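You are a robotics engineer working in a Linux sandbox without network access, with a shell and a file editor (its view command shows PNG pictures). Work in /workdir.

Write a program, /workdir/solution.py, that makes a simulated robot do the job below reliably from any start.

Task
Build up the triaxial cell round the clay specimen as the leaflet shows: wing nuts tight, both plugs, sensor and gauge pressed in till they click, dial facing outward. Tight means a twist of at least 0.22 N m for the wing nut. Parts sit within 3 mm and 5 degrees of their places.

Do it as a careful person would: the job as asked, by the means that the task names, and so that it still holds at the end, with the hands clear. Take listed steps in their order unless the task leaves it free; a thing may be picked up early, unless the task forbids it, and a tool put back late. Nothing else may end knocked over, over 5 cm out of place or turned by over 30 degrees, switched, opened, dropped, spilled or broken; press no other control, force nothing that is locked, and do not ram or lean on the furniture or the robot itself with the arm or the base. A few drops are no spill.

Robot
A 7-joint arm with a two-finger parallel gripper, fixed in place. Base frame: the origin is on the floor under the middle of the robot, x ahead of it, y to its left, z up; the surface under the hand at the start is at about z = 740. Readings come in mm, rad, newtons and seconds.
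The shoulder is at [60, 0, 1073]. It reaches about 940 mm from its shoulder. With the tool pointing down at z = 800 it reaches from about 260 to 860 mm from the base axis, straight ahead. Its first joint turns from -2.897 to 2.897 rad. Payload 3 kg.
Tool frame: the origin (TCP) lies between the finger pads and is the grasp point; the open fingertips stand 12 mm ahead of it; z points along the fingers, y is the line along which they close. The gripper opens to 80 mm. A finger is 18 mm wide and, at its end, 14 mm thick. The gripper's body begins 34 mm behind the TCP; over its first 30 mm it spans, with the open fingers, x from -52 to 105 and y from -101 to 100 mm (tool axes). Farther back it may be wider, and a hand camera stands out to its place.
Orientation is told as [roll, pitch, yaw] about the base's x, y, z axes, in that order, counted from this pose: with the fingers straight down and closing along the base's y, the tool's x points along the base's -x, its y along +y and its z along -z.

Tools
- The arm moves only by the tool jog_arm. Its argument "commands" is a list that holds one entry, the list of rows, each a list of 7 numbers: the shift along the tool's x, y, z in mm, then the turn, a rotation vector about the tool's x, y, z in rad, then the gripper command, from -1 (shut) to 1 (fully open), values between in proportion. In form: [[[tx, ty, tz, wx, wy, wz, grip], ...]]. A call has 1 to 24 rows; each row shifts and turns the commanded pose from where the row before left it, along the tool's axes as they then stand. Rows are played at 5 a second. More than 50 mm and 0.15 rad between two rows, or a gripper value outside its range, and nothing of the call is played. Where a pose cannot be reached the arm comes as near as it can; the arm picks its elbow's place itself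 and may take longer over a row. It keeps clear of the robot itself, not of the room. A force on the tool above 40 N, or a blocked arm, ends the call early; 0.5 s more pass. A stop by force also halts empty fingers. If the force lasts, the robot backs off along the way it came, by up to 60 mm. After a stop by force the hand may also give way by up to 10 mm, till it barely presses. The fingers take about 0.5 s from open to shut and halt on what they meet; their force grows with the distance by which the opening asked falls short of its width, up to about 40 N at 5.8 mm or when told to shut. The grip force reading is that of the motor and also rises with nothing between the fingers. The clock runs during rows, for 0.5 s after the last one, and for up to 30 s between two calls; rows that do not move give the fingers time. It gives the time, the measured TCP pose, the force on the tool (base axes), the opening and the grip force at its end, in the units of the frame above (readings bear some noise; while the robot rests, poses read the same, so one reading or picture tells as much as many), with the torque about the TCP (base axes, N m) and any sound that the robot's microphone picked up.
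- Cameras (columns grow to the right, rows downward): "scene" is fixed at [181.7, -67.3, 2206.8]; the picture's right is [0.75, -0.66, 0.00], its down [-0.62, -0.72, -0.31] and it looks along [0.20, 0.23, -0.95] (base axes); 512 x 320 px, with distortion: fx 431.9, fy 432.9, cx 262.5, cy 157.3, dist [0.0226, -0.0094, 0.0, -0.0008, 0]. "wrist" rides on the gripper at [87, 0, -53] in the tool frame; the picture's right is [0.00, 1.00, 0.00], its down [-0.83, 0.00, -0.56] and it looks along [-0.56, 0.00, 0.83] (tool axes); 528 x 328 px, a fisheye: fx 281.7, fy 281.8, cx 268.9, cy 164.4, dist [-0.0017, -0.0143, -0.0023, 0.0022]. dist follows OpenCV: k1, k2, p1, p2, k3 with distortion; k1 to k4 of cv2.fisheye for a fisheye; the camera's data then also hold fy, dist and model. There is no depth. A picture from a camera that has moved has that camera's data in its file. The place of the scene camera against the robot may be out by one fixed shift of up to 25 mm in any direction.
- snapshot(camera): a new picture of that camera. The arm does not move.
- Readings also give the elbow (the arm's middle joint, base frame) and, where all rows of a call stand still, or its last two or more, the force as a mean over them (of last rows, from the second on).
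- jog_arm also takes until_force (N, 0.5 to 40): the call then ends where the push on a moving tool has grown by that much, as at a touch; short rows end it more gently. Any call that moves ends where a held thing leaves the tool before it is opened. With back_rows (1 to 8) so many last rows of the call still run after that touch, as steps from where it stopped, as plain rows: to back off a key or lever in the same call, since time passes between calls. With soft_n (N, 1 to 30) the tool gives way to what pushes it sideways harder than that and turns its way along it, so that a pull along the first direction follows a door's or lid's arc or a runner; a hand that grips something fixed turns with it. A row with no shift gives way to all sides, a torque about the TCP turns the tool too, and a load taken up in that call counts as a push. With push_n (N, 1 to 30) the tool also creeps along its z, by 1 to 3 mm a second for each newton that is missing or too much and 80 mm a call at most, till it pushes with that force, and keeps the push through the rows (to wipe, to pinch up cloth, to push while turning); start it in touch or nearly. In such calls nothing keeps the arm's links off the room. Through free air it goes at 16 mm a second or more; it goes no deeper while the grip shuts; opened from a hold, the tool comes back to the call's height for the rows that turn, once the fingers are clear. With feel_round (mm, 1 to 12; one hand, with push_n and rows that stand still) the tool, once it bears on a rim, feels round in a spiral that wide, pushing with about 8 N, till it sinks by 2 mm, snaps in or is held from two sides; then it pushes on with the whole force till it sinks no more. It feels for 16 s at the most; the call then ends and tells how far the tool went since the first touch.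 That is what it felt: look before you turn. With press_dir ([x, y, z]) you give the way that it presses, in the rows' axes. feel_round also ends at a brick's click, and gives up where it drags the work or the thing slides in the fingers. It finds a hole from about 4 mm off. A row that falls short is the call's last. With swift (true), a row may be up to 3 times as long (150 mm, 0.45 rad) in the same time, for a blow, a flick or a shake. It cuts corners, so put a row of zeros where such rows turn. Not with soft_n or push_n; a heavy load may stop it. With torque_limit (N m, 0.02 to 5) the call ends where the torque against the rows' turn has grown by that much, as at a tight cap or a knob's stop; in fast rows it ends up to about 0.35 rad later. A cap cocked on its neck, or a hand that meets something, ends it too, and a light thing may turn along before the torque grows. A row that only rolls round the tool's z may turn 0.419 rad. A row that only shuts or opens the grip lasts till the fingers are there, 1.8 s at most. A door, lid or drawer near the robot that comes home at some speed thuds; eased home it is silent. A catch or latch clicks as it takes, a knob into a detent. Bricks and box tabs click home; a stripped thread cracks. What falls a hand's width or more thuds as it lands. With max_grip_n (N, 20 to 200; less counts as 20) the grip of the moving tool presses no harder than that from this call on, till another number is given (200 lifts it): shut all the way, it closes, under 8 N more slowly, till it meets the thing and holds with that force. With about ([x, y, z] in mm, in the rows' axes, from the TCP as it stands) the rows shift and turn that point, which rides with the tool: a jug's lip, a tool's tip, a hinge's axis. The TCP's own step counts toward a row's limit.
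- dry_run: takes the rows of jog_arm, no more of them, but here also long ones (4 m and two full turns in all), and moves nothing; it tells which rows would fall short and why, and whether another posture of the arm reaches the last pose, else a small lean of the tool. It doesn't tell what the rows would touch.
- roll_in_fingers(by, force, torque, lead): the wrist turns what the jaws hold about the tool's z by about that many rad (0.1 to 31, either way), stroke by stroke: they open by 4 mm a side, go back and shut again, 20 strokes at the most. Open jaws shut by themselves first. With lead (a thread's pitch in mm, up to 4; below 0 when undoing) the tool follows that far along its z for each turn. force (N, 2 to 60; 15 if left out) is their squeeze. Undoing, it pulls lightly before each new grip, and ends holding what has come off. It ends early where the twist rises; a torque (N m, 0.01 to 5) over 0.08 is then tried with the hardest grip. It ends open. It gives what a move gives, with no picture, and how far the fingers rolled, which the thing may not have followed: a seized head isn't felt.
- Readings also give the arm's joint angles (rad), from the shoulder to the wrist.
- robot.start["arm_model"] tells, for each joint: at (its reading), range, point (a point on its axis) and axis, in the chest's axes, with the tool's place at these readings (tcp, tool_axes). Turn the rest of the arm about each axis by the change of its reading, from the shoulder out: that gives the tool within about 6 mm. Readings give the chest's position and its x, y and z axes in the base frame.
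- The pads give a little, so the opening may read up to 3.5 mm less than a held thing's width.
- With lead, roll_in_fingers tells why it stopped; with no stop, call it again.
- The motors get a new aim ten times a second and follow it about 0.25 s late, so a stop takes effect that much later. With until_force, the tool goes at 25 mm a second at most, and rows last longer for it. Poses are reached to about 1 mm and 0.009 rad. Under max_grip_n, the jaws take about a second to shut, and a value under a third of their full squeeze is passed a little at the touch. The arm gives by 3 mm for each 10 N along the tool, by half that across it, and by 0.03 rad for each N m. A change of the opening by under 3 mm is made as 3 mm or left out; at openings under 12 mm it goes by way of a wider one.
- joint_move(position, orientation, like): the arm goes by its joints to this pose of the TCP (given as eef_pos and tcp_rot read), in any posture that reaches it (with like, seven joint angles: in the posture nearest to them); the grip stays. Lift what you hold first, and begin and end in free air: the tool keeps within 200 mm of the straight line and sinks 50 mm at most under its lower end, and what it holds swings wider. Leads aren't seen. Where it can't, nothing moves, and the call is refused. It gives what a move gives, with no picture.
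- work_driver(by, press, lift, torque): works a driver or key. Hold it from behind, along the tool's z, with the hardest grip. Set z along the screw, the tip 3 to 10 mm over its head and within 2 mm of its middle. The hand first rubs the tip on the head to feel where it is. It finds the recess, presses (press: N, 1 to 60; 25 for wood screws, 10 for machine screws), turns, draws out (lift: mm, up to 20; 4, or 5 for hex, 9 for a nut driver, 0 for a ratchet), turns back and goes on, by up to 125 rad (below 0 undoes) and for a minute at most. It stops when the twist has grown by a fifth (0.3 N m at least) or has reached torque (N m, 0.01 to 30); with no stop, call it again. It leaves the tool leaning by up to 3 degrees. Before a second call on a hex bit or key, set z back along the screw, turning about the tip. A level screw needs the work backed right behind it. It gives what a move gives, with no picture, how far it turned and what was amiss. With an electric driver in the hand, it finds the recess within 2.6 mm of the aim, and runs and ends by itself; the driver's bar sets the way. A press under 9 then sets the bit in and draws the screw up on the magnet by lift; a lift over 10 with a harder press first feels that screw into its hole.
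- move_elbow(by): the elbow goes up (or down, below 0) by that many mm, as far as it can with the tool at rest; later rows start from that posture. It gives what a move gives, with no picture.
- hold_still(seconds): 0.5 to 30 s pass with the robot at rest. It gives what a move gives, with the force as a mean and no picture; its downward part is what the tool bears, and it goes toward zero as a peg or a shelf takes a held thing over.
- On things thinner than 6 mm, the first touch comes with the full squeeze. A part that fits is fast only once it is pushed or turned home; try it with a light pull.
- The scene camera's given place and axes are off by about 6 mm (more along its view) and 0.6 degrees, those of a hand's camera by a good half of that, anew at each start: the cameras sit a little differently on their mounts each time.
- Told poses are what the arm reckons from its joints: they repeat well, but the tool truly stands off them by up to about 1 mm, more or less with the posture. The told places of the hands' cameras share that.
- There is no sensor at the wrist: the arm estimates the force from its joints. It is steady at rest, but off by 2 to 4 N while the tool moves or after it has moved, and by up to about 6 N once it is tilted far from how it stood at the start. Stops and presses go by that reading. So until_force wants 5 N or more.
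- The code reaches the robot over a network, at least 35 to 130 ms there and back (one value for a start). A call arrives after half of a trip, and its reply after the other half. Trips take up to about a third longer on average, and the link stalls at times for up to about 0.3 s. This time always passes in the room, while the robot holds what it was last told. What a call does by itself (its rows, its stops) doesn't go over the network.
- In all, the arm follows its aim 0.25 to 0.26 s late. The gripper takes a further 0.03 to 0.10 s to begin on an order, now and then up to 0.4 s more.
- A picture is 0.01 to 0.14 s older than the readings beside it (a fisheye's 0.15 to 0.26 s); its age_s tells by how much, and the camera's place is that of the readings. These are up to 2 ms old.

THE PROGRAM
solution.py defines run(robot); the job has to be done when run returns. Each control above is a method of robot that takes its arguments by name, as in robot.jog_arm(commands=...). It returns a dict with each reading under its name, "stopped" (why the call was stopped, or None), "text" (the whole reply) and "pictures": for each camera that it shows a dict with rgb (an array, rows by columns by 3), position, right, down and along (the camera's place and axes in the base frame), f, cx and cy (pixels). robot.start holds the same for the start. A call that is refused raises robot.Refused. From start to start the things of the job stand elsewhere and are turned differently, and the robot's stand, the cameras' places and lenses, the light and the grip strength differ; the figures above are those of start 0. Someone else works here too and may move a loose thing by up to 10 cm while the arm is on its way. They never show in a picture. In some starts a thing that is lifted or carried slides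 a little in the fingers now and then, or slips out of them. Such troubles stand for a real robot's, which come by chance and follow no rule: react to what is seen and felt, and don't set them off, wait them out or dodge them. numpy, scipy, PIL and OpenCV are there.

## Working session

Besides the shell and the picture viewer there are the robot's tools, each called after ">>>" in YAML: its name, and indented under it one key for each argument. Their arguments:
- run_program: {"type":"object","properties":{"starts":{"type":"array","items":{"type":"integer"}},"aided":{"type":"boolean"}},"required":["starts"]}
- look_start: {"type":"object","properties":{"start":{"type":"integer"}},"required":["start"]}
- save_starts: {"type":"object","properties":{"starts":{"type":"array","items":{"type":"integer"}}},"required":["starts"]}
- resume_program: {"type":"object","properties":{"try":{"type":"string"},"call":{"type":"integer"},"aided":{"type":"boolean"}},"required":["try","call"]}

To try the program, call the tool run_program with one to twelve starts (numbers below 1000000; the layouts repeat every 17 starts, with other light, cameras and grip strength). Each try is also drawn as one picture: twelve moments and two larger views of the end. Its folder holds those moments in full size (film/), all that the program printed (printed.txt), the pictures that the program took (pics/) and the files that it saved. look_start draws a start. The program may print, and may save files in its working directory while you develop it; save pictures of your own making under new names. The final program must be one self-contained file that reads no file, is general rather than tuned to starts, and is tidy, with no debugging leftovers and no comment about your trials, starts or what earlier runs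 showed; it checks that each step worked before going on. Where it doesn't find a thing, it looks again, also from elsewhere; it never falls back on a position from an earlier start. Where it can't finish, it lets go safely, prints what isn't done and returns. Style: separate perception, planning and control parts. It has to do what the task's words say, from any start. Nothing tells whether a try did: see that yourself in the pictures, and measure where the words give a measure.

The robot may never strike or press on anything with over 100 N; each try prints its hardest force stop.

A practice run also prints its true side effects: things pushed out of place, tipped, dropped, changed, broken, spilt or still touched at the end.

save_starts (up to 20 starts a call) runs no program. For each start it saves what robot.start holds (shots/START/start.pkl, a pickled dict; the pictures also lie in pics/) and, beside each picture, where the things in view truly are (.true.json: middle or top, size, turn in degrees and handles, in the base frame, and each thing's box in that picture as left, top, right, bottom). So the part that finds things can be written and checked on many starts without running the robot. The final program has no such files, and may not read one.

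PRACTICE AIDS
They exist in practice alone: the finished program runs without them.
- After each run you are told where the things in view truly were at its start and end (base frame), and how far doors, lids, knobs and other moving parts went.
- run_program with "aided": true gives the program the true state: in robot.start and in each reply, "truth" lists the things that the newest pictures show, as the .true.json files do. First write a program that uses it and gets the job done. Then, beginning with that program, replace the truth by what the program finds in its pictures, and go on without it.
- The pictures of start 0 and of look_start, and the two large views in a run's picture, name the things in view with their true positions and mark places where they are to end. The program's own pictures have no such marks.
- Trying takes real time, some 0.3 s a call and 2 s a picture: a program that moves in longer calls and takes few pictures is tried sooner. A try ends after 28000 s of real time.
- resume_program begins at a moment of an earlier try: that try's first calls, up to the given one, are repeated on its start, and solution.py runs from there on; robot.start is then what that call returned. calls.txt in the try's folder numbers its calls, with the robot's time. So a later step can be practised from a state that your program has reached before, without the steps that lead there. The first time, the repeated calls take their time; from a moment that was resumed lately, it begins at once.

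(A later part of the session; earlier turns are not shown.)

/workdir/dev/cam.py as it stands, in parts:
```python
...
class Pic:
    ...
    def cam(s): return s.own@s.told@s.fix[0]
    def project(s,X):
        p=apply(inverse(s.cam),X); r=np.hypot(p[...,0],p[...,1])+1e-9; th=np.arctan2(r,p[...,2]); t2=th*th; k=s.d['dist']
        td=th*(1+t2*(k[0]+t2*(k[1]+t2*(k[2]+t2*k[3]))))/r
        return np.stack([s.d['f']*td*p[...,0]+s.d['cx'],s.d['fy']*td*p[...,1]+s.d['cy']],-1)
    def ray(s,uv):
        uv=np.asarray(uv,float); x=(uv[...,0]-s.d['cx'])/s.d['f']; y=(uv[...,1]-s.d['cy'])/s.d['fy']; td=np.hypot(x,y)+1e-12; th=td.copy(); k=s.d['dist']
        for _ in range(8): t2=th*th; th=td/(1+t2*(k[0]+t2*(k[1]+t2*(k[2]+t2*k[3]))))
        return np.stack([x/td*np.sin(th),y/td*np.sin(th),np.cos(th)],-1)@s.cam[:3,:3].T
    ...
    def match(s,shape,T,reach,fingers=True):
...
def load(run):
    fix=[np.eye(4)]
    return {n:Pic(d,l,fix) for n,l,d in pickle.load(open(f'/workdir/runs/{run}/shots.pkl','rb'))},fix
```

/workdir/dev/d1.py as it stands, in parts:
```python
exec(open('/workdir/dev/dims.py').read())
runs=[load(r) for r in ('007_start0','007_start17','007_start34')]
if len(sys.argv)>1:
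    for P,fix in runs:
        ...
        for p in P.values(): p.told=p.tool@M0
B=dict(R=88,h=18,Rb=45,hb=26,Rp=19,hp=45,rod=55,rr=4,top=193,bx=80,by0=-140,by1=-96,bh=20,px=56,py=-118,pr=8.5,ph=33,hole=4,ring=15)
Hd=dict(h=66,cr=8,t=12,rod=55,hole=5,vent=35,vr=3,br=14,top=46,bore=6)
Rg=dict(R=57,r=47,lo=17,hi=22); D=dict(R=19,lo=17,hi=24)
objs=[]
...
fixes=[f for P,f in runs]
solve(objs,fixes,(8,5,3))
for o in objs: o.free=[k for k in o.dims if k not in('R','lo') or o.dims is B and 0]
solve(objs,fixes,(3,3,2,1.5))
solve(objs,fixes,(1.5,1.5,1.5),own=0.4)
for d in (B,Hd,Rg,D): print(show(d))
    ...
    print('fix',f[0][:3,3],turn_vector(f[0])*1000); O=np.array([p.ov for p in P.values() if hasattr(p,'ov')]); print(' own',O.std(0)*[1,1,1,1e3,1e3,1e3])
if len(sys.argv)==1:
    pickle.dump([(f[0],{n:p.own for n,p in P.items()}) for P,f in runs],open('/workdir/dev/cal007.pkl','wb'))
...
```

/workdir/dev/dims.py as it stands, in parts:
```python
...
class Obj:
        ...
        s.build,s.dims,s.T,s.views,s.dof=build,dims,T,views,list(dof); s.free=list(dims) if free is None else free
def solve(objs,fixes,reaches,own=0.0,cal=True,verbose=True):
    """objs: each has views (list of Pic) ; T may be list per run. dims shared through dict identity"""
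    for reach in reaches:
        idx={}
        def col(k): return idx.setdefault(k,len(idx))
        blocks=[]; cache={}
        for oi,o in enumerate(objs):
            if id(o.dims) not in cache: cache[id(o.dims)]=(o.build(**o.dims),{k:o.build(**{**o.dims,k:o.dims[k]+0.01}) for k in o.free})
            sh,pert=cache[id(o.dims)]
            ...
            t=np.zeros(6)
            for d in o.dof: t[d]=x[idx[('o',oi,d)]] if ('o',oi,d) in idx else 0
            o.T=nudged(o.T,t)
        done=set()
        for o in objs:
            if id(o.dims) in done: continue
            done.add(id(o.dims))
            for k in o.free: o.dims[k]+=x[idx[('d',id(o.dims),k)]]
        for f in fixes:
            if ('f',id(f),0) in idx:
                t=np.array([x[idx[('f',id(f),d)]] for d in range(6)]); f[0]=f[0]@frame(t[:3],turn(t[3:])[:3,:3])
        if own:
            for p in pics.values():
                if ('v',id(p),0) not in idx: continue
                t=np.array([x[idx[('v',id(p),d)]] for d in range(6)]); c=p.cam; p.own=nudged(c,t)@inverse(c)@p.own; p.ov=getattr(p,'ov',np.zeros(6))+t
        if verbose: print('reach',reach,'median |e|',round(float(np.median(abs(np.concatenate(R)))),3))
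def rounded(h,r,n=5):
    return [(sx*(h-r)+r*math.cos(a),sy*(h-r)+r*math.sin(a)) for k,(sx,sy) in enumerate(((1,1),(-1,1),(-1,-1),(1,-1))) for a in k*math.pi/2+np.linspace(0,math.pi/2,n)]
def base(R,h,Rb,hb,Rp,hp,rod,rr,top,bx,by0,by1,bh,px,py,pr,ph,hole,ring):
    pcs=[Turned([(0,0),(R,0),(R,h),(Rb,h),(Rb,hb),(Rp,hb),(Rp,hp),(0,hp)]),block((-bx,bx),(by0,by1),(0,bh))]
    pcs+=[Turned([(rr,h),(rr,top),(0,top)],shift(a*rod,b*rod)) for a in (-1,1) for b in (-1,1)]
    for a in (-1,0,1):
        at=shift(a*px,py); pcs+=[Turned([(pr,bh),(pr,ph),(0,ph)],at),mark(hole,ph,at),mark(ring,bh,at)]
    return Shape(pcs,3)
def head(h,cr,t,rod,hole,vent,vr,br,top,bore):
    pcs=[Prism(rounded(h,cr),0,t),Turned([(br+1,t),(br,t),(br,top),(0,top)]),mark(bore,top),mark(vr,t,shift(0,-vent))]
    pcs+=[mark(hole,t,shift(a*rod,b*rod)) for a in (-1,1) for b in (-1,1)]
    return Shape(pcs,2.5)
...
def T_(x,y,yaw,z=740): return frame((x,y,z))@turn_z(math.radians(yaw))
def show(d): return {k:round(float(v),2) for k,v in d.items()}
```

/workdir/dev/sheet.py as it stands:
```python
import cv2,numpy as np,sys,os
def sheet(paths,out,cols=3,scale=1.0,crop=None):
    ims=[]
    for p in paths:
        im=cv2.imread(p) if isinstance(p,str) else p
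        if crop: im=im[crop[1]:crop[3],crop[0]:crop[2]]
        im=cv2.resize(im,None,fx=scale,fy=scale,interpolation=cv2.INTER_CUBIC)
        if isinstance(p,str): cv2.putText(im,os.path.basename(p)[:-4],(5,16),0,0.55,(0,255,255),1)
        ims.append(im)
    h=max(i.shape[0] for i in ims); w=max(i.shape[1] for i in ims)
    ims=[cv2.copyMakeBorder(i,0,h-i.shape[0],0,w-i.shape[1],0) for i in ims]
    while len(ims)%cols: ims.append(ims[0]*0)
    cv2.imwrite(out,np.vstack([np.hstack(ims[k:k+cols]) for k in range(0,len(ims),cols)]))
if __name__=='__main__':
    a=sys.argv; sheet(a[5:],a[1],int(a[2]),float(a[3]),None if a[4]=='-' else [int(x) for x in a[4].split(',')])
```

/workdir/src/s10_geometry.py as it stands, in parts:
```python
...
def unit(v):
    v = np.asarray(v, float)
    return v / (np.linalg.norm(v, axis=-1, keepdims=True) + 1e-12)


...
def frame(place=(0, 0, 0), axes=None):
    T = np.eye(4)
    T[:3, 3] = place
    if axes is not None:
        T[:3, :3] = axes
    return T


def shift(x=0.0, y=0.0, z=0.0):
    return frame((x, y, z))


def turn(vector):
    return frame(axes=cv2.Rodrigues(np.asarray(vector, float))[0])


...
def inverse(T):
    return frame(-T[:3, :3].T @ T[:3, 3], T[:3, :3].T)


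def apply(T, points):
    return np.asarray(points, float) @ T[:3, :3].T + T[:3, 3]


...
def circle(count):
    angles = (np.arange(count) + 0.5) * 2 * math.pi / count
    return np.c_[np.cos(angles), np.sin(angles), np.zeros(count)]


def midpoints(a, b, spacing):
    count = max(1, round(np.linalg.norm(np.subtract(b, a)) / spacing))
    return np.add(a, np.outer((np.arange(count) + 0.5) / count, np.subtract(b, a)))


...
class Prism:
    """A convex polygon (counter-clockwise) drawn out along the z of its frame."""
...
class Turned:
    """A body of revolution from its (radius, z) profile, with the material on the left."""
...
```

View /workdir/dev/a.png

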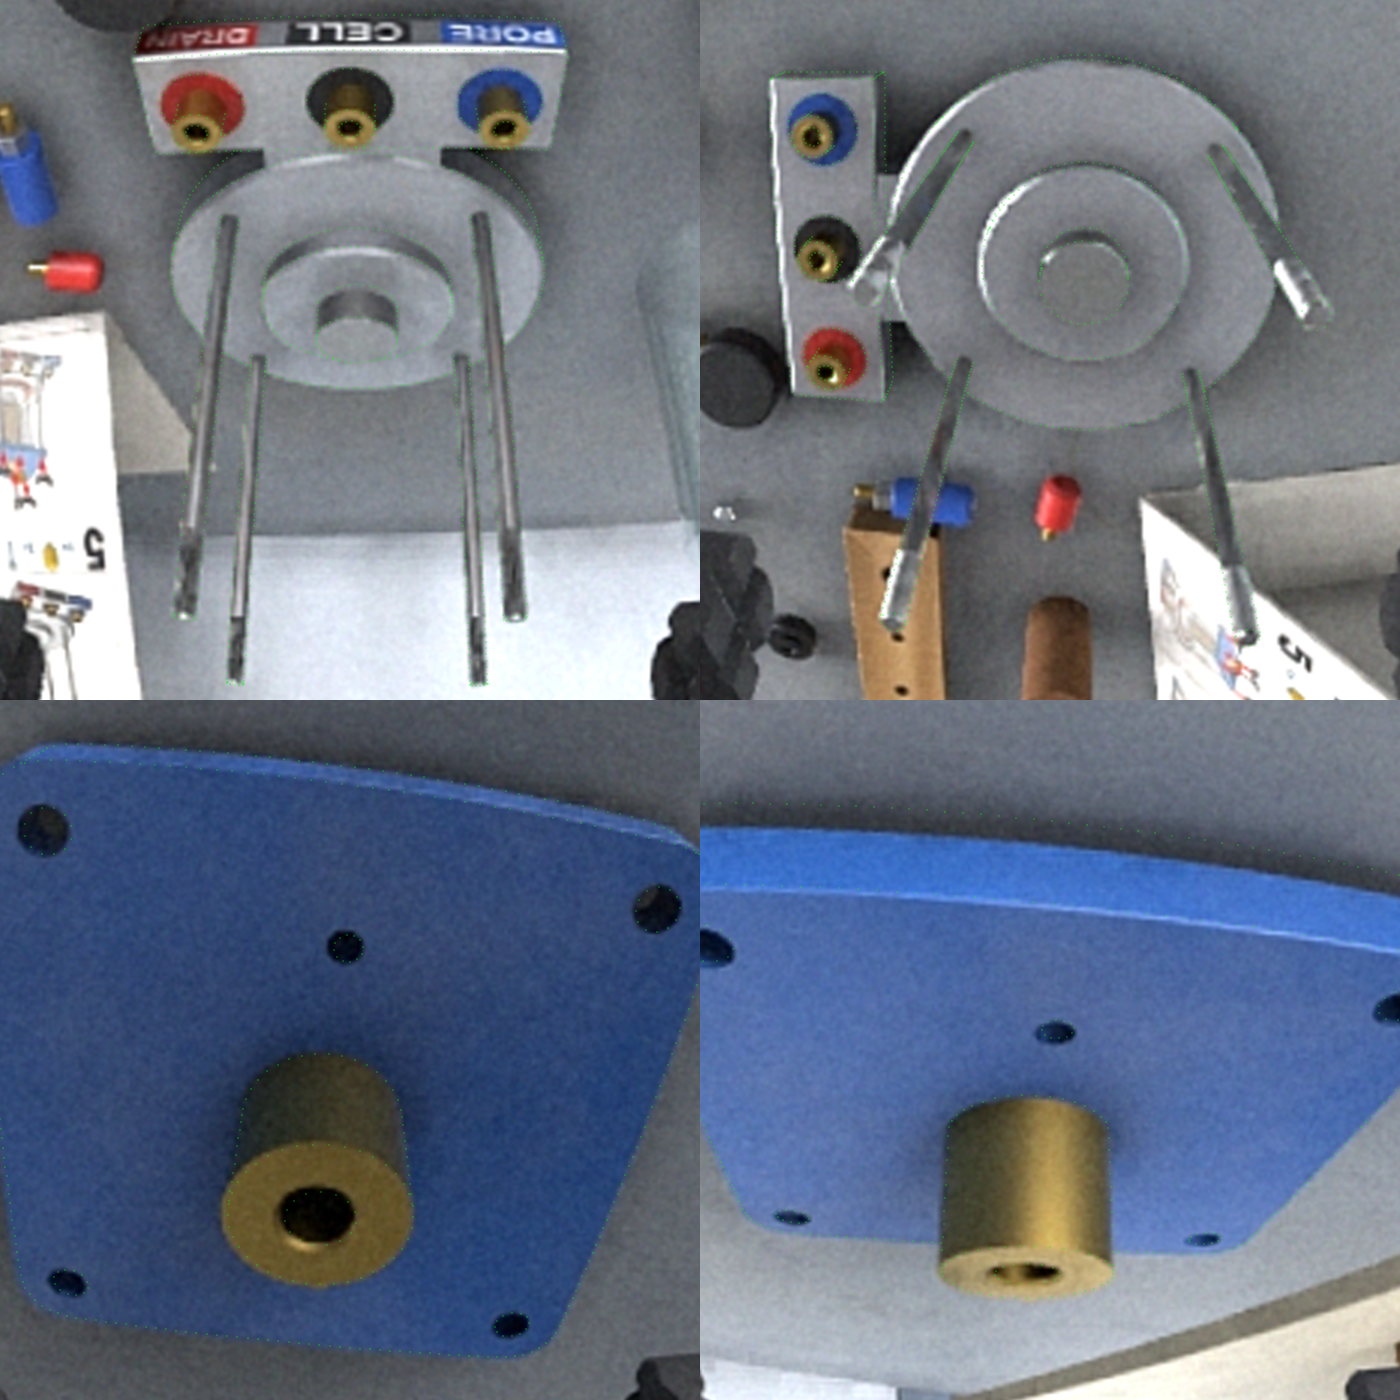

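```bash
cd /workdir && python3 - <<'E'
s=open('dev/dims.py').read()
s=s.replace("def head(h,cr,t,","def head(h,cr,lo,t,").replace("Prism(rounded(h,cr),0,t)","Prism(rounded(h,cr,7),lo,t)")
s=s.replace("Turned([(0,0),(R,0),(R,h),(Rb,h)","Turned([(R,0),(R,h),(Rb,h)")
open('dev/dims.py','w').write(s)
s=open('dev/d1.py').read()
s=s.replace("B=dict(R=88,h=18,Rb=45,hb=26,Rp=19,hp=45,rod=55,rr=4,top=193,bx=80,by0=-140,by1=-96,bh=20,px=56,py=-118,pr=8.5,ph=33,hole=4,ring=15)","B=dict(R=88,h=20,Rb=44.5,hb=30,Rp=19,hp=48,rod=53,rr=4,top=193,bx=77.5,by0=-140,by1=-93,bh=22,px=55,py=-116,pr=9,ph=38,hole=4,ring=16)")
s=s.replace("Hd=dict(h=66,cr=8,t=12,rod=55,hole=5,vent=35,vr=3,br=14,top=46,bore=6)","Hd=dict(h=66,cr=12,lo=5,t=17,rod=53,hole=4.5,vent=36,vr=3,br=16,top=46,bore=6)")
s=s.replace("if len(sys.argv)>1:","if 1:").replace("for o in objs: o.free=[k for k in o.dims if k not in('R','lo') or o.dims is B and 0]","for o in objs: o.free=list(o.dims)")
s=s.replace("solve(objs,fixes,(8,5,3))","solve(objs,fixes,(8,6,5,4,3,3))").replace("(3,3,2,1.5))","(3,3,2,2),own=0.3)").replace("(1.5,1.5,1.5),own=0.4","(1.5,1.5,1.5),own=0.3")
open('dev/d1.py','w').write(s)
E
time python3 dev/d1.py | grep -v "^[a-z]* \[.*\] -\?[0-9.]*$"
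```

```text
reach 8 median |e| 0.923
reach 6 median |e| 0.5
reach 5 median |e| 0.457
reach 4 median |e| 0.437
reach 3 median |e| 0.418
reach 3 median |e| 0.418
reach 3 median |e| 0.306
reach 3 median |e| 0.301
reach 2 median |e| 0.291
reach 2 median |e| 0.29
reach 1.5 median |e| 0.283
reach 1.5 median |e| 0.283
reach 1.5 median |e| 0.283
{'R': 87.9, 'h': 19.7, 'Rb': 44.44, 'hb': 30.69, 'Rp': 18.25, 'hp': 48.31, 'rod': 52.96, 'rr': 3.86, 'top': 192.16, 'bx': 77.11, 'by0': -139.97, 'by1': -92.57, 'bh': 22.57, 'px': 54.99, 'py': -115.89, 'pr': 8.91, 'ph': 37.68, 'hole': 3.77, 'ring': 15.84}
{'h': 65.71, 'cr': 11.63, 'lo': 5.71, 't': 17.85, 'rod': 52.95, 'hole': 4.31, 'vent': 36.91, 'vr': 2.96, 'br': 16.01, 'top': 45.98, 'bore': 5.81}
{'R': 56.89, 'r': 46.13, 'lo': 17.1, 'hi': 22.16}
{'R': 18.96, 'lo': 17.56, 'hi': 23.66}
fix [1.165 0.772 4.516] [-2.66   0.693 -5.814]
 own [0.129 0.162 0.139 0.34  0.24  0.275]
fix [-3.405 -1.102  4.682] [ 3.888  1.151 -8.928]
 own [0.162 0.146 0.164 0.406 0.428 0.288]
fix [ 1.145 -2.308  5.742] [-11.765   3.319  -4.961]
 own [0.196 0.156 0.119 0.282 0.326 0.278]
real	0m37.220s
user	0m37.882s
sys	0m0.636s
```

```bash
cd /workdir && cat >> dev/dims.py <<'E'
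def load_cal():
    runs=[load(r) for r in ('007_start0','007_start17','007_start34')]
    M0=frame((86.6,0,-53.7),turn((-0.4678,-0.4678,1.5195))[:3,:3])
    for (P,fix),(f,own) in zip(runs,pickle.load(open('/workdir/dev/cal007.pkl','rb'))):
        fix[0]=f
        for n,p in P.items(): p.told=p.tool@M0; p.own=own[n]
    return runs
E
python3 - <<'E'
exec(open('/workdir/dev/dims.py').read())
runs=load_cal(); P=runs[0][0]
print(runs[0][1], P['grip0'].cam)
for p in P.values(): p.own=np.eye(4)
sheet([P[k].rgb[228:328,40:300,::-1].astype(np.uint8) for k in ('wall4','grip1','grip3')],'dev/a.png',1,5)
E
```

```text
[array([[ 1.   ,  0.006,  0.001,  1.165],
       [-0.006,  1.   ,  0.003,  0.772],
       [-0.001, -0.003,  1.   ,  4.516],
       [ 0.   ,  0.   ,  0.   ,  1.   ]])] [[   0.461    0.779    0.425  301.015]
 [   0.887   -0.405   -0.221  640.894]
 [  -0.       0.479   -0.878 1071.679]
 [   0.       0.       0.       1.   ]]
```

View /workdir/dev/a.png

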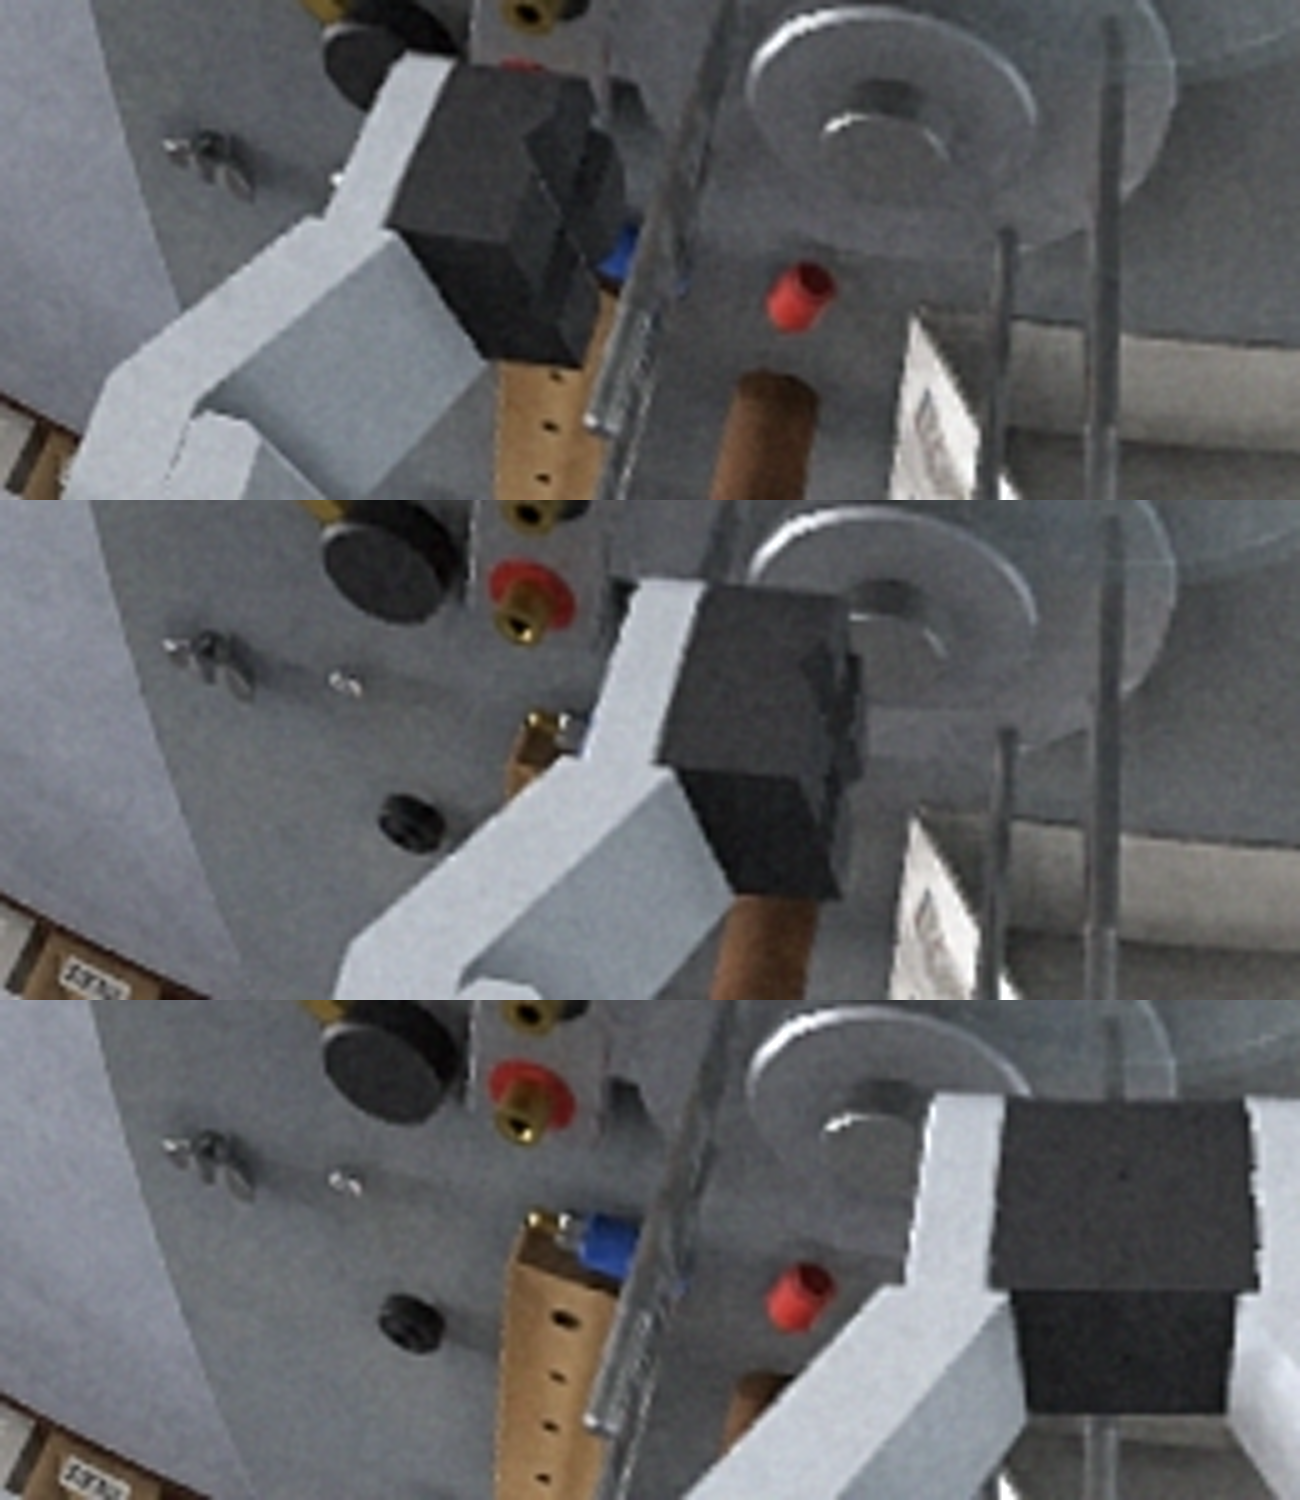

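```bash
cd /workdir && python3 - <<'E'
exec(open('/workdir/dev/dims.py').read())
runs=load_cal(); P=runs[0][0]
for p in P.values(): p.own=np.eye(4)
ps=[P[k] for k in ('wall4','grip1','grip3')]
def tri(*pts):
    A=0;b=0
    for x,y in pts:
        p=ps[y//500]; uv=np.array([(x+.5)/5-.5+40,(y%500+.5)/5-.5+228]); Ti=inverse(p.tool)
        d=Ti[:3,:3]@p.ray(uv); o=apply(Ti,p.cam[:3,3])+[0,p.l['width']/2,0]
        M=np.eye(3)-np.outer(d,d); A=A+M; b=b+M@o
    return np.linalg.solve(A,b)
for n,q in dict(tipwb=((452,59),(702,581),(1005,1097)),tipout=((399,55),(636,579),(933,1095)),wbrear=((385,227),(656,763),(989,1287)),outrear=((324,219),(583,759),(905,1285)),diag0=((307,217),(562,757),(883,1285)),
   diagin=((397,233),(672,768),(1010,1293)),diagout=((108,379),(351,941)),diagin2=((202,401),(466,966)),far=((487,360),(733,893),(1027,1414)),padfar=((580,367),(838,898)),padrear=((510,241),(796,777))).items(): print(n,tri(*q))
E
```

```text
tipwb [11.175 -7.989  7.68 ]
tipout [ 10.762 -12.842   7.864]
wbrear [11.021 -7.897 -6.985]
outrear [ 10.846 -12.862  -7.102]
diag0 [ 11.029 -14.153  -7.288]
diagin [11.384 -6.617 -7.508]
diagout [ 10.932 -24.558 -22.939]
diagin2 [  9.525 -17.448 -22.114]
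far [-6.058 -6.739 -7.125]
padfar [-8.868 -0.292 -5.234]
padrear [ 7.379 -0.356 -4.647]
```

```bash
cd /workdir && python3 - <<'E'
s=open('dev/dims.py').read()
s=s.replace("def solve(objs,fixes,reaches,own=0.0,cal=True,verbose=True):","def solve(objs,fixes,reaches,own=0.0,cal=True,verbose=True,intr=False):")
s=s.replace("                if own:\n                    Jw","""                if intr:
                    q=m['uv']-[p.d['cx'],p.d['cy']]; rad=(q*m['n']).sum(1); th2=(q*q).sum(1)/281.7**2
                    for nm,v in (('f',rad/281.7),('k',rad*th2/100),('cx',m['n'][:,0]),('cy',m['n'][:,1])): J.append(v); C.append(col(('i',id(p.fix),nm)))
                if own:
                    Jw""")
s=s.replace("        for f in fixes:\n","""        if intr:
            for p in pics.values():
                G=lambda nm:x[idx[('i',id(p.fix),nm)]]
                p.d=dict(p.d); p.d['f']+=G('f'); p.d['fy']+=G('f'); p.d['cx']+=G('cx'); p.d['cy']+=G('cy'); p.d['dist']=p.d['dist']+[G('k')/100,0,0,0]
        for f in fixes:
""")
open('dev/dims.py','w').write(s)
s=open('dev/d1.py').read()
s=s.replace("lo=5,t=17,rod=53,hole=4.5,vent=36","lo=6,t=18,rod=53,hole=4.4,vent=37").replace("Rg=dict(R=57,r=47","Rg=dict(R=57,r=46").replace("bx=77.5,by0=-140,by1=-93,bh=22,","bx=77,by0=-140,by1=-92.5,bh=22.5,")
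open('dev/d1.py','w').write(s)
s=s.replace("own=0.3)","own=0.3,intr=True)").replace("if len(sys.argv)==1:","for P,f in runs: print({k:P['base2'].d[k] for k in ('f','cx','cy','dist')})\nif 0:")
open('dev/d2.py','w').write(s)
E
python3 dev/d2.py | grep -v "^[a-z]* \[.*\] -\?[0-9.]*$" | tail -14
```

```text
reach 1.5 median |e| 0.282
{'R': 87.88, 'h': 19.65, 'Rb': 44.44, 'hb': 30.65, 'Rp': 18.21, 'hp': 48.26, 'rod': 52.95, 'rr': 3.86, 'top': 192.18, 'bx': 77.08, 'by0': -139.94, 'by1': -92.55, 'bh': 22.52, 'px': 54.98, 'py': -115.87, 'pr': 8.91, 'ph': 37.63, 'hole': 3.77, 'ring': 15.83}
{'h': 65.71, 'cr': 11.64, 'lo': 5.73, 't': 17.9, 'rod': 52.96, 'hole': 4.32, 'vent': 36.94, 'vr': 2.97, 'br': 16.01, 'top': 46.05, 'bore': 5.79}
{'R': 56.92, 'r': 46.14, 'lo': 17.04, 'hi': 22.07}
{'R': 18.97, 'lo': 17.48, 'hi': 23.57}
fix [1.152 0.822 4.271] [-3.858  0.941 -5.757]
 own [0.125 0.159 0.144 0.342 0.248 0.273]
fix [-3.454 -1.13   4.368] [ 4.121 -1.622 -9.138]
 own [0.162 0.147 0.174 0.401 0.423 0.28 ]
fix [ 1.132 -2.262  5.191] [-13.385   2.277  -5.071]
 own [0.195 0.149 0.14  0.272 0.314 0.289]
{'f': np.float64(281.9911596681755), 'cx': np.float64(268.9522769775508), 'cy': np.float64(164.76943179699322), 'dist': array([-0.002, -0.014, -0.002,  0.002])}
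{'f': np.float64(282.05392075335305), 'cx': np.float64(268.1022433754961), 'cy': np.float64(164.30876371529317), 'dist': array([-0.002, -0.014, -0.002,  0.002])}
{'f': np.float64(282.3134459202895), 'cx': np.float64(268.59408182493075), 'cy': np.float64(164.87723897954257), 'dist': array([-0.003, -0.014, -0.002,  0.002])}
```

```bash
cd /workdir && python3 dev/d1.py >/dev/null; cat >> dev/dims.py <<'E'
class Lines:
    def __init__(s,segs,sp=1.0):
        s.p=np.vstack([midpoints(a,b,np.linalg.norm(np.subtract(b,a))/n) for a,b,n in segs]); s.t=np.vstack([np.tile(unit(np.subtract(b,a)),(n,1)) for a,b,n in segs])
    def outline(s,eye): return s.p,s.t
def finger(side,x,tip,wb,out,d0,d1,k0,k1,x2,rear):
    L=[((x,wb,6),(x,wb,-5),10),((x,out,6),(x,out,-5),10),((x,wb+1,tip),(x,out-1,tip),4),((x,2,tip),(x,wb-1,tip),4),
       ((x2,d0,-9),(x2,d1,-21),12),((x2,k0,-9),(x2,k1,-21),12),((8,6.8,rear),(-5,6.8,rear),10)]
    return Lines([(np.multiply(a,(1,side,1)),np.multiply(b,(1,side,1)),n) for a,b,n in L])
E
cat > dev/d3.py <<'E'
exec(open('/workdir/dev/dims.py').read())
runs=load_cal()
Pic.match0=Pic.match; Pic.match=lambda s,sh,T,reach:s.match0(sh,T,reach,False)
for P,fix in runs:
    for p in P.values(): p.own=np.eye(4)
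    for side in (-1,1):
        F=dict(x=11,tip=7.8,wb=8,out=12.9,d0=15.3,d1=23.3,k0=7.8,k1=16.3,x2=11,rear=-7.3)
        b=lambda side=side,**k:finger(side,**k)
        objs=[Obj(b,F,P[n].tool@shift(y=side*P[n].l['width']/2),[P[n]],dof=(),free=['x','tip','wb','out','d0','d1','k0','k1','x2','rear']) for n in ('wall4','wall3','nut1','nut2','grip0','grip1','grip2','grip3')]
        solve(objs,[fix],(3,3,2,2,2,1.5,1.5),cal=False,verbose=False); print(side,show(F))
E
python3 dev/d3.py
```

```text
-1 {'x': 10.76, 'tip': 8.0, 'wb': 8.02, 'out': 12.81, 'd0': 16.54, 'd1': 24.54, 'k0': 8.88, 'k1': 16.69, 'x2': 9.89, 'rear': -7.07}
1 {'x': 11.07, 'tip': 7.66, 'wb': 8.12, 'out': 12.78, 'd0': 16.59, 'd1': 24.64, 'k0': 9.02, 'k1': 16.94, 'x2': 9.94, 'rear': -7.39}
-1 {'x': 10.58, 'tip': 8.1, 'wb': 7.97, 'out': 12.84, 'd0': 16.87, 'd1': 24.78, 'k0': 9.21, 'k1': 16.86, 'x2': 9.29, 'rear': -6.95}
1 {'x': 11.06, 'tip': 7.86, 'wb': 8.12, 'out': 12.87, 'd0': 16.6, 'd1': 24.7, 'k0': 8.93, 'k1': 16.99, 'x2': 10.14, 'rear': -7.27}
-1 {'x': 10.48, 'tip': 8.06, 'wb': 8.1, 'out': 13.12, 'd0': 17.18, 'd1': 25.1, 'k0': 9.38, 'k1': 17.07, 'x2': 9.14, 'rear': -7.2}
1 {'x': 10.85, 'tip': 7.56, 'wb': 7.82, 'out': 12.75, 'd0': 16.66, 'd1': 24.66, 'k0': 8.86, 'k1': 16.81, 'x2': 9.4, 'rear': -7.32}
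```

```bash
cd /workdir && python3 - <<'E'
exec(open('/workdir/dev/dims.py').read())
runs=load_cal()
Pic.match0=Pic.match; Pic.match=lambda s,sh,T,reach:s.match0(sh,T,reach,False)
for P,fix in runs:
    for p in P.values(): p.own=np.eye(4)
    for n in ('wall4','grip0','grip1','grip2','grip3'):
        p=P[n]; out=[]
        for side in (-1,1):
            L=Lines([((10.8,8*side,5),(10.8,8*side,-4),10)]); T=p.tool@shift(y=side*p.l['width']/2)
            m=p.match(L,T,3); out.append(np.median(m['r']/(m['g']@T[:3,1])))
        print(n,p.l['width'],p.l['gripper_force'],np.round(out,2),round(out[1]-out[0],2))
E
```

```text
wall4 79.9 0.0 [-0.02  0.28] 0.3
grip0 59.8 0.1 [-0.38  0.58] 0.95
grip1 40.1 0.1 [-0.49  0.72] 1.2
grip2 20.1 0.0 [-0.71  0.95] 1.67
grip3 0.0 31.0 [0.05 0.13] 0.07
wall4 79.9 0.0 [0.12 0.26] 0.14
grip0 59.8 0.2 [-0.24  0.57] 0.81
grip1 40.1 0.0 [-0.38  0.65] 1.04
grip2 20.1 0.0 [-0.71  0.94] 1.64
grip3 0.0 21.8 [0.08 0.15] 0.07
wall4 79.9 0.0 [ 0.04 -0.19] -0.22
grip0 59.9 0.1 [-0.26  0.15] 0.41
grip1 40.0 0.1 [-0.49  0.38] 0.87
grip2 20.0 0.0 [-0.81  0.66] 1.47
grip3 0.0 25.2 [-0.04 -0.15] -0.11
```

```bash
cd /workdir && python3 - <<'E'
s=open('dev/dims.py').read()
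s=s.replace("((x,wb,6),(x,wb,-5),10),((x,out,6),(x,out,-5),10)","((x,wb,7),(x,wb,-4),10),((x,out,7),(x,out,-4),10)").replace("((x2,d0,-9),(x2,d1,-21),12),((x2,k0,-9),(x2,k1,-21),12),((8,6.8,rear),(-5,6.8,rear),10)","((x2,d0,-8),(x2,d1,-19),12),((x2,k0,-8),(x2,k1,-19),12),((6,7.9,rear),(-6,7.9,rear),10)")
open('dev/dims.py','w').write(s)
s=open('dev/d3.py').read()
s=s.replace("F=dict(x=11,tip=7.8,wb=8,out=12.9,d0=15.3,d1=23.3,k0=7.8,k1=16.3,x2=11,rear=-7.3)","F=dict(x=8.8,tip=9.3,wb=9,out=14,d0=16.7,d1=24.3,k0=9.2,k1=16.6,x2=9,rear=-6)").replace(",'grip3'",",'grip2','grip2'")
open('dev/d3.py','w').write(s)
E
python3 dev/d3.py
python3 - <<'E'
exec(open('/workdir/dev/dims.py').read())
runs=load_cal(); P=runs[0][0]
ims=[]
def crop(p,X,w,h,sc):
    uv=p.project(np.array(X,float)); c=cv2.getRectSubPix(p.rgb,(w,h),(float(uv[0]),float(uv[1])))
    return cv2.resize(np.clip(c[:,:,::-1]*1.4,0,255).astype(np.uint8),None,fx=sc,fy=sc,interpolation=cv2.INTER_CUBIC)
def ortho(p,T,w,h,sc):
    g=np.stack(np.meshgrid(np.arange(-w,w,1/sc),np.arange(h,-h,-1/sc)),-1); uv=p.project(apply(T,np.concatenate([g,0*g[...,:1]],-1))).astype(np.float32)
    im=np.clip(cv2.remap(p.rgb,uv[...,0],uv[...,1],cv2.INTER_CUBIC)[:,:,::-1]*1.5,0,255).astype(np.uint8)
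    for x in range(-w//10*10,w,10):
        for y in range(-h//10*10,h+1,10): cv2.circle(im,(int((x+w)*sc),int((h-y)*sc)),1 if x or y else 3,(0,255,0),-1)
    return im
open('/workdir/dev/dims.py','a').write('\n'+'''def ortho(p,T,w,h,sc):
    g=np.stack(np.meshgrid(np.arange(-w,w,1/sc),np.arange(h,-h,-1/sc)),-1); uv=p.project(apply(T,np.concatenate([g,0*g[...,:1]],-1))).astype(np.float32)
    im=np.clip(cv2.remap(p.rgb,uv[...,0],uv[...,1],cv2.INTER_CUBIC)[:,:,::-1]*1.5,0,255).astype(np.uint8)
    for x in range(-w//10*10,w,10):
        for y in range(-h//10*10,h+1,10): cv2.circle(im,(int((x+w)*sc),int((h-y)*sc)),1 if x or y else 3,(0,255,0),-1)
    return im
''')
sheet([ortho(P[f'nut{k}'],T_(481.5,99,35,749.5),30,20,8) for k in range(7)]+[ortho(P[f'yellow{k}'],T_(362.5,158,-82,748),30,20,8) for k in range(2)],'dev/a.png',3)
E
```

```text
-1 {'x': 8.78, 'tip': 9.59, 'wb': 9.36, 'out': 14.29, 'd0': 16.15, 'd1': 23.28, 'k0': 8.52, 'k1': 15.45, 'x2': 9.72, 'rear': -6.02}
1 {'x': 9.1, 'tip': 9.23, 'wb': 9.4, 'out': 14.2, 'd0': 16.15, 'd1': 23.32, 'k0': 8.55, 'k1': 15.69, 'x2': 9.8, 'rear': -6.39}
-1 {'x': 8.55, 'tip': 9.69, 'wb': 9.18, 'out': 14.21, 'd0': 16.27, 'd1': 23.4, 'k0': 8.6, 'k1': 15.5, 'x2': 9.31, 'rear': -5.84}
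1 {'x': 9.26, 'tip': 9.24, 'wb': 9.4, 'out': 14.23, 'd0': 16.12, 'd1': 23.37, 'k0': 8.4, 'k1': 15.73, 'x2': 10.03, 'rear': -6.43}
-1 {'x': 8.36, 'tip': 9.59, 'wb': 9.49, 'out': 14.69, 'd0': 16.63, 'd1': 23.8, 'k0': 8.79, 'k1': 15.81, 'x2': 9.09, 'rear': -6.32}
1 {'x': 8.8, 'tip': 9.08, 'wb': 9.13, 'out': 14.12, 'd0': 16.11, 'd1': 23.16, 'k0': 8.26, 'k1': 15.51, 'x2': 9.38, 'rear': -6.22}
```

View /workdir/dev/a.png

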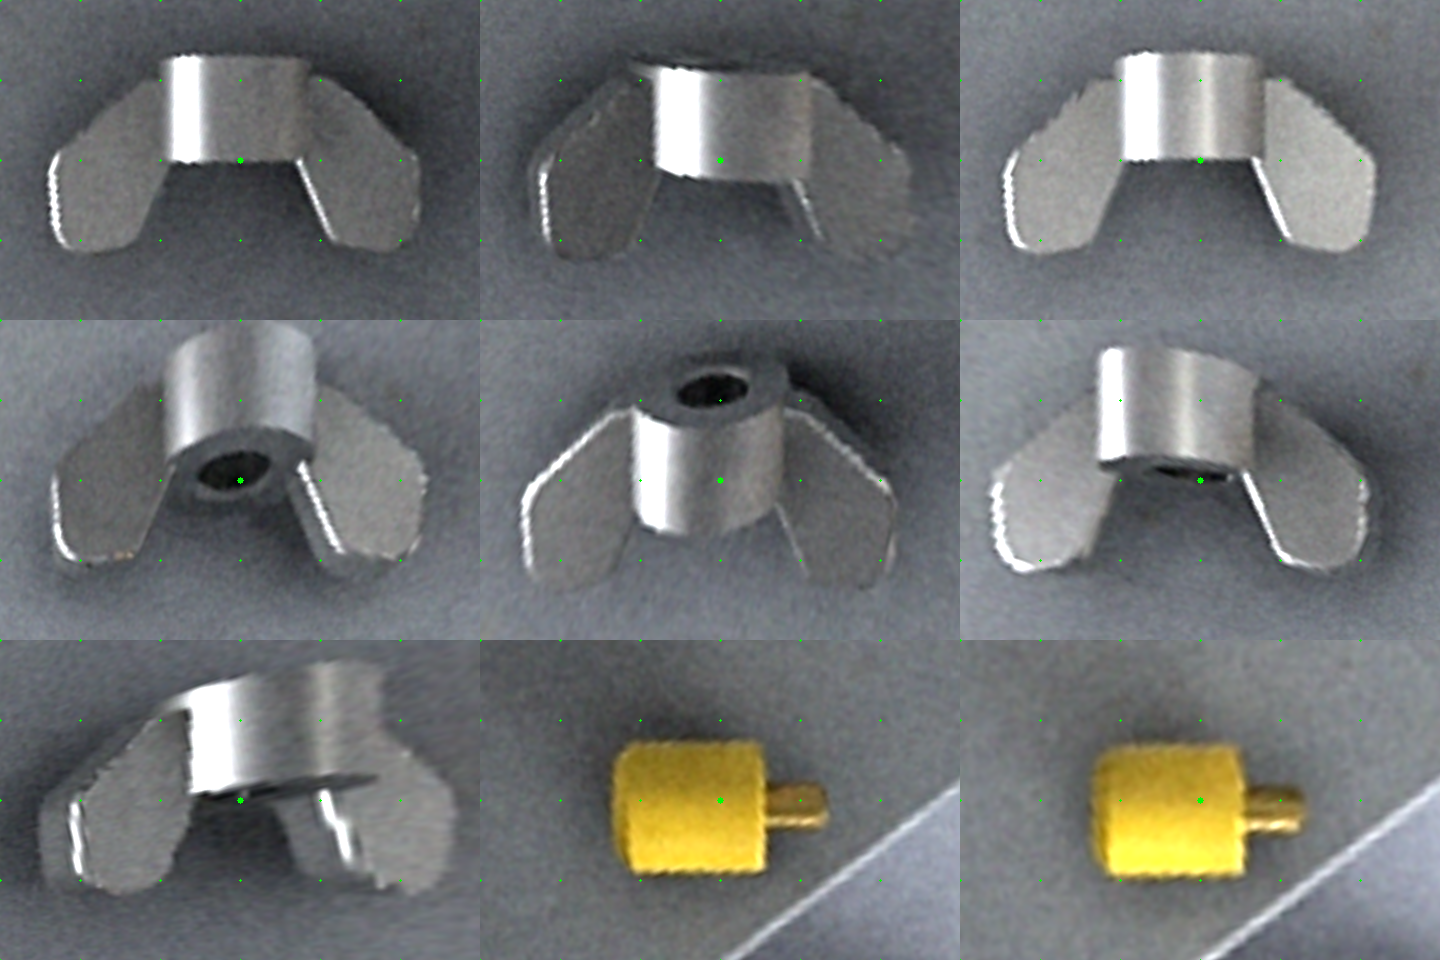

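```bash
cd /workdir && python3 - <<'E'
exec(open('/workdir/dev/dims.py').read())
runs=load_cal(); P=runs[0][0]
def best(X,k=0,vert=0.8):
    L=[]
    for n,p in P.items():
        d=np.array(X)-p.cam[:3,3]; uv=p.project(np.array(X,float))
        if -unit(d)[2]>vert and 30<uv[0]<500 and 30<uv[1]<225: L.append((np.linalg.norm(d)/unit(d)[2]**2,n))
    print(X,sorted(L)[k]); return P[sorted(L)[k][1]]
o=lambda x,y,yaw,z,w,h,sc,k=0:ortho(best((x,y,z),k),T_(x,y,yaw,z),w,h,sc)
sheet([o(579.5,265,-142,751,40,30,6),o(637.5,314,-58,750,40,30,6),o(453.5,249,98,751,50,50,4.5),o(453.5,249,98,751,50,50,4.5,1),o(600,100,0,755,40,30,6),o(358.5,318,0,760,40,30,6)],'dev/a.png',3)
sheet([o(670.5,144,-49,764,140,40,5),o(200,455,-30,748,140,80,5)],'dev/b.png',1)
E
```

```text
(579.5, 265, 751) (np.float64(380.8203321860115), 'base3')
(637.5, 314, 750) (np.float64(361.90967448375994), 'base3')
(453.5, 249, 751) (np.float64(508.02195328437836), 'base3')
(453.5, 249, 751) (np.float64(513.545268548561), 'base8')
(600, 100, 755) (np.float64(209.4341008619716), 'block1')
(358.5, 318, 760) (np.float64(208.5814853318626), 'ram3')
(670.5, 144, 764) (np.float64(213.40683465813626), 'block2')
(200, 455, 748) (np.float64(207.72515946974067), 'tray2')
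```

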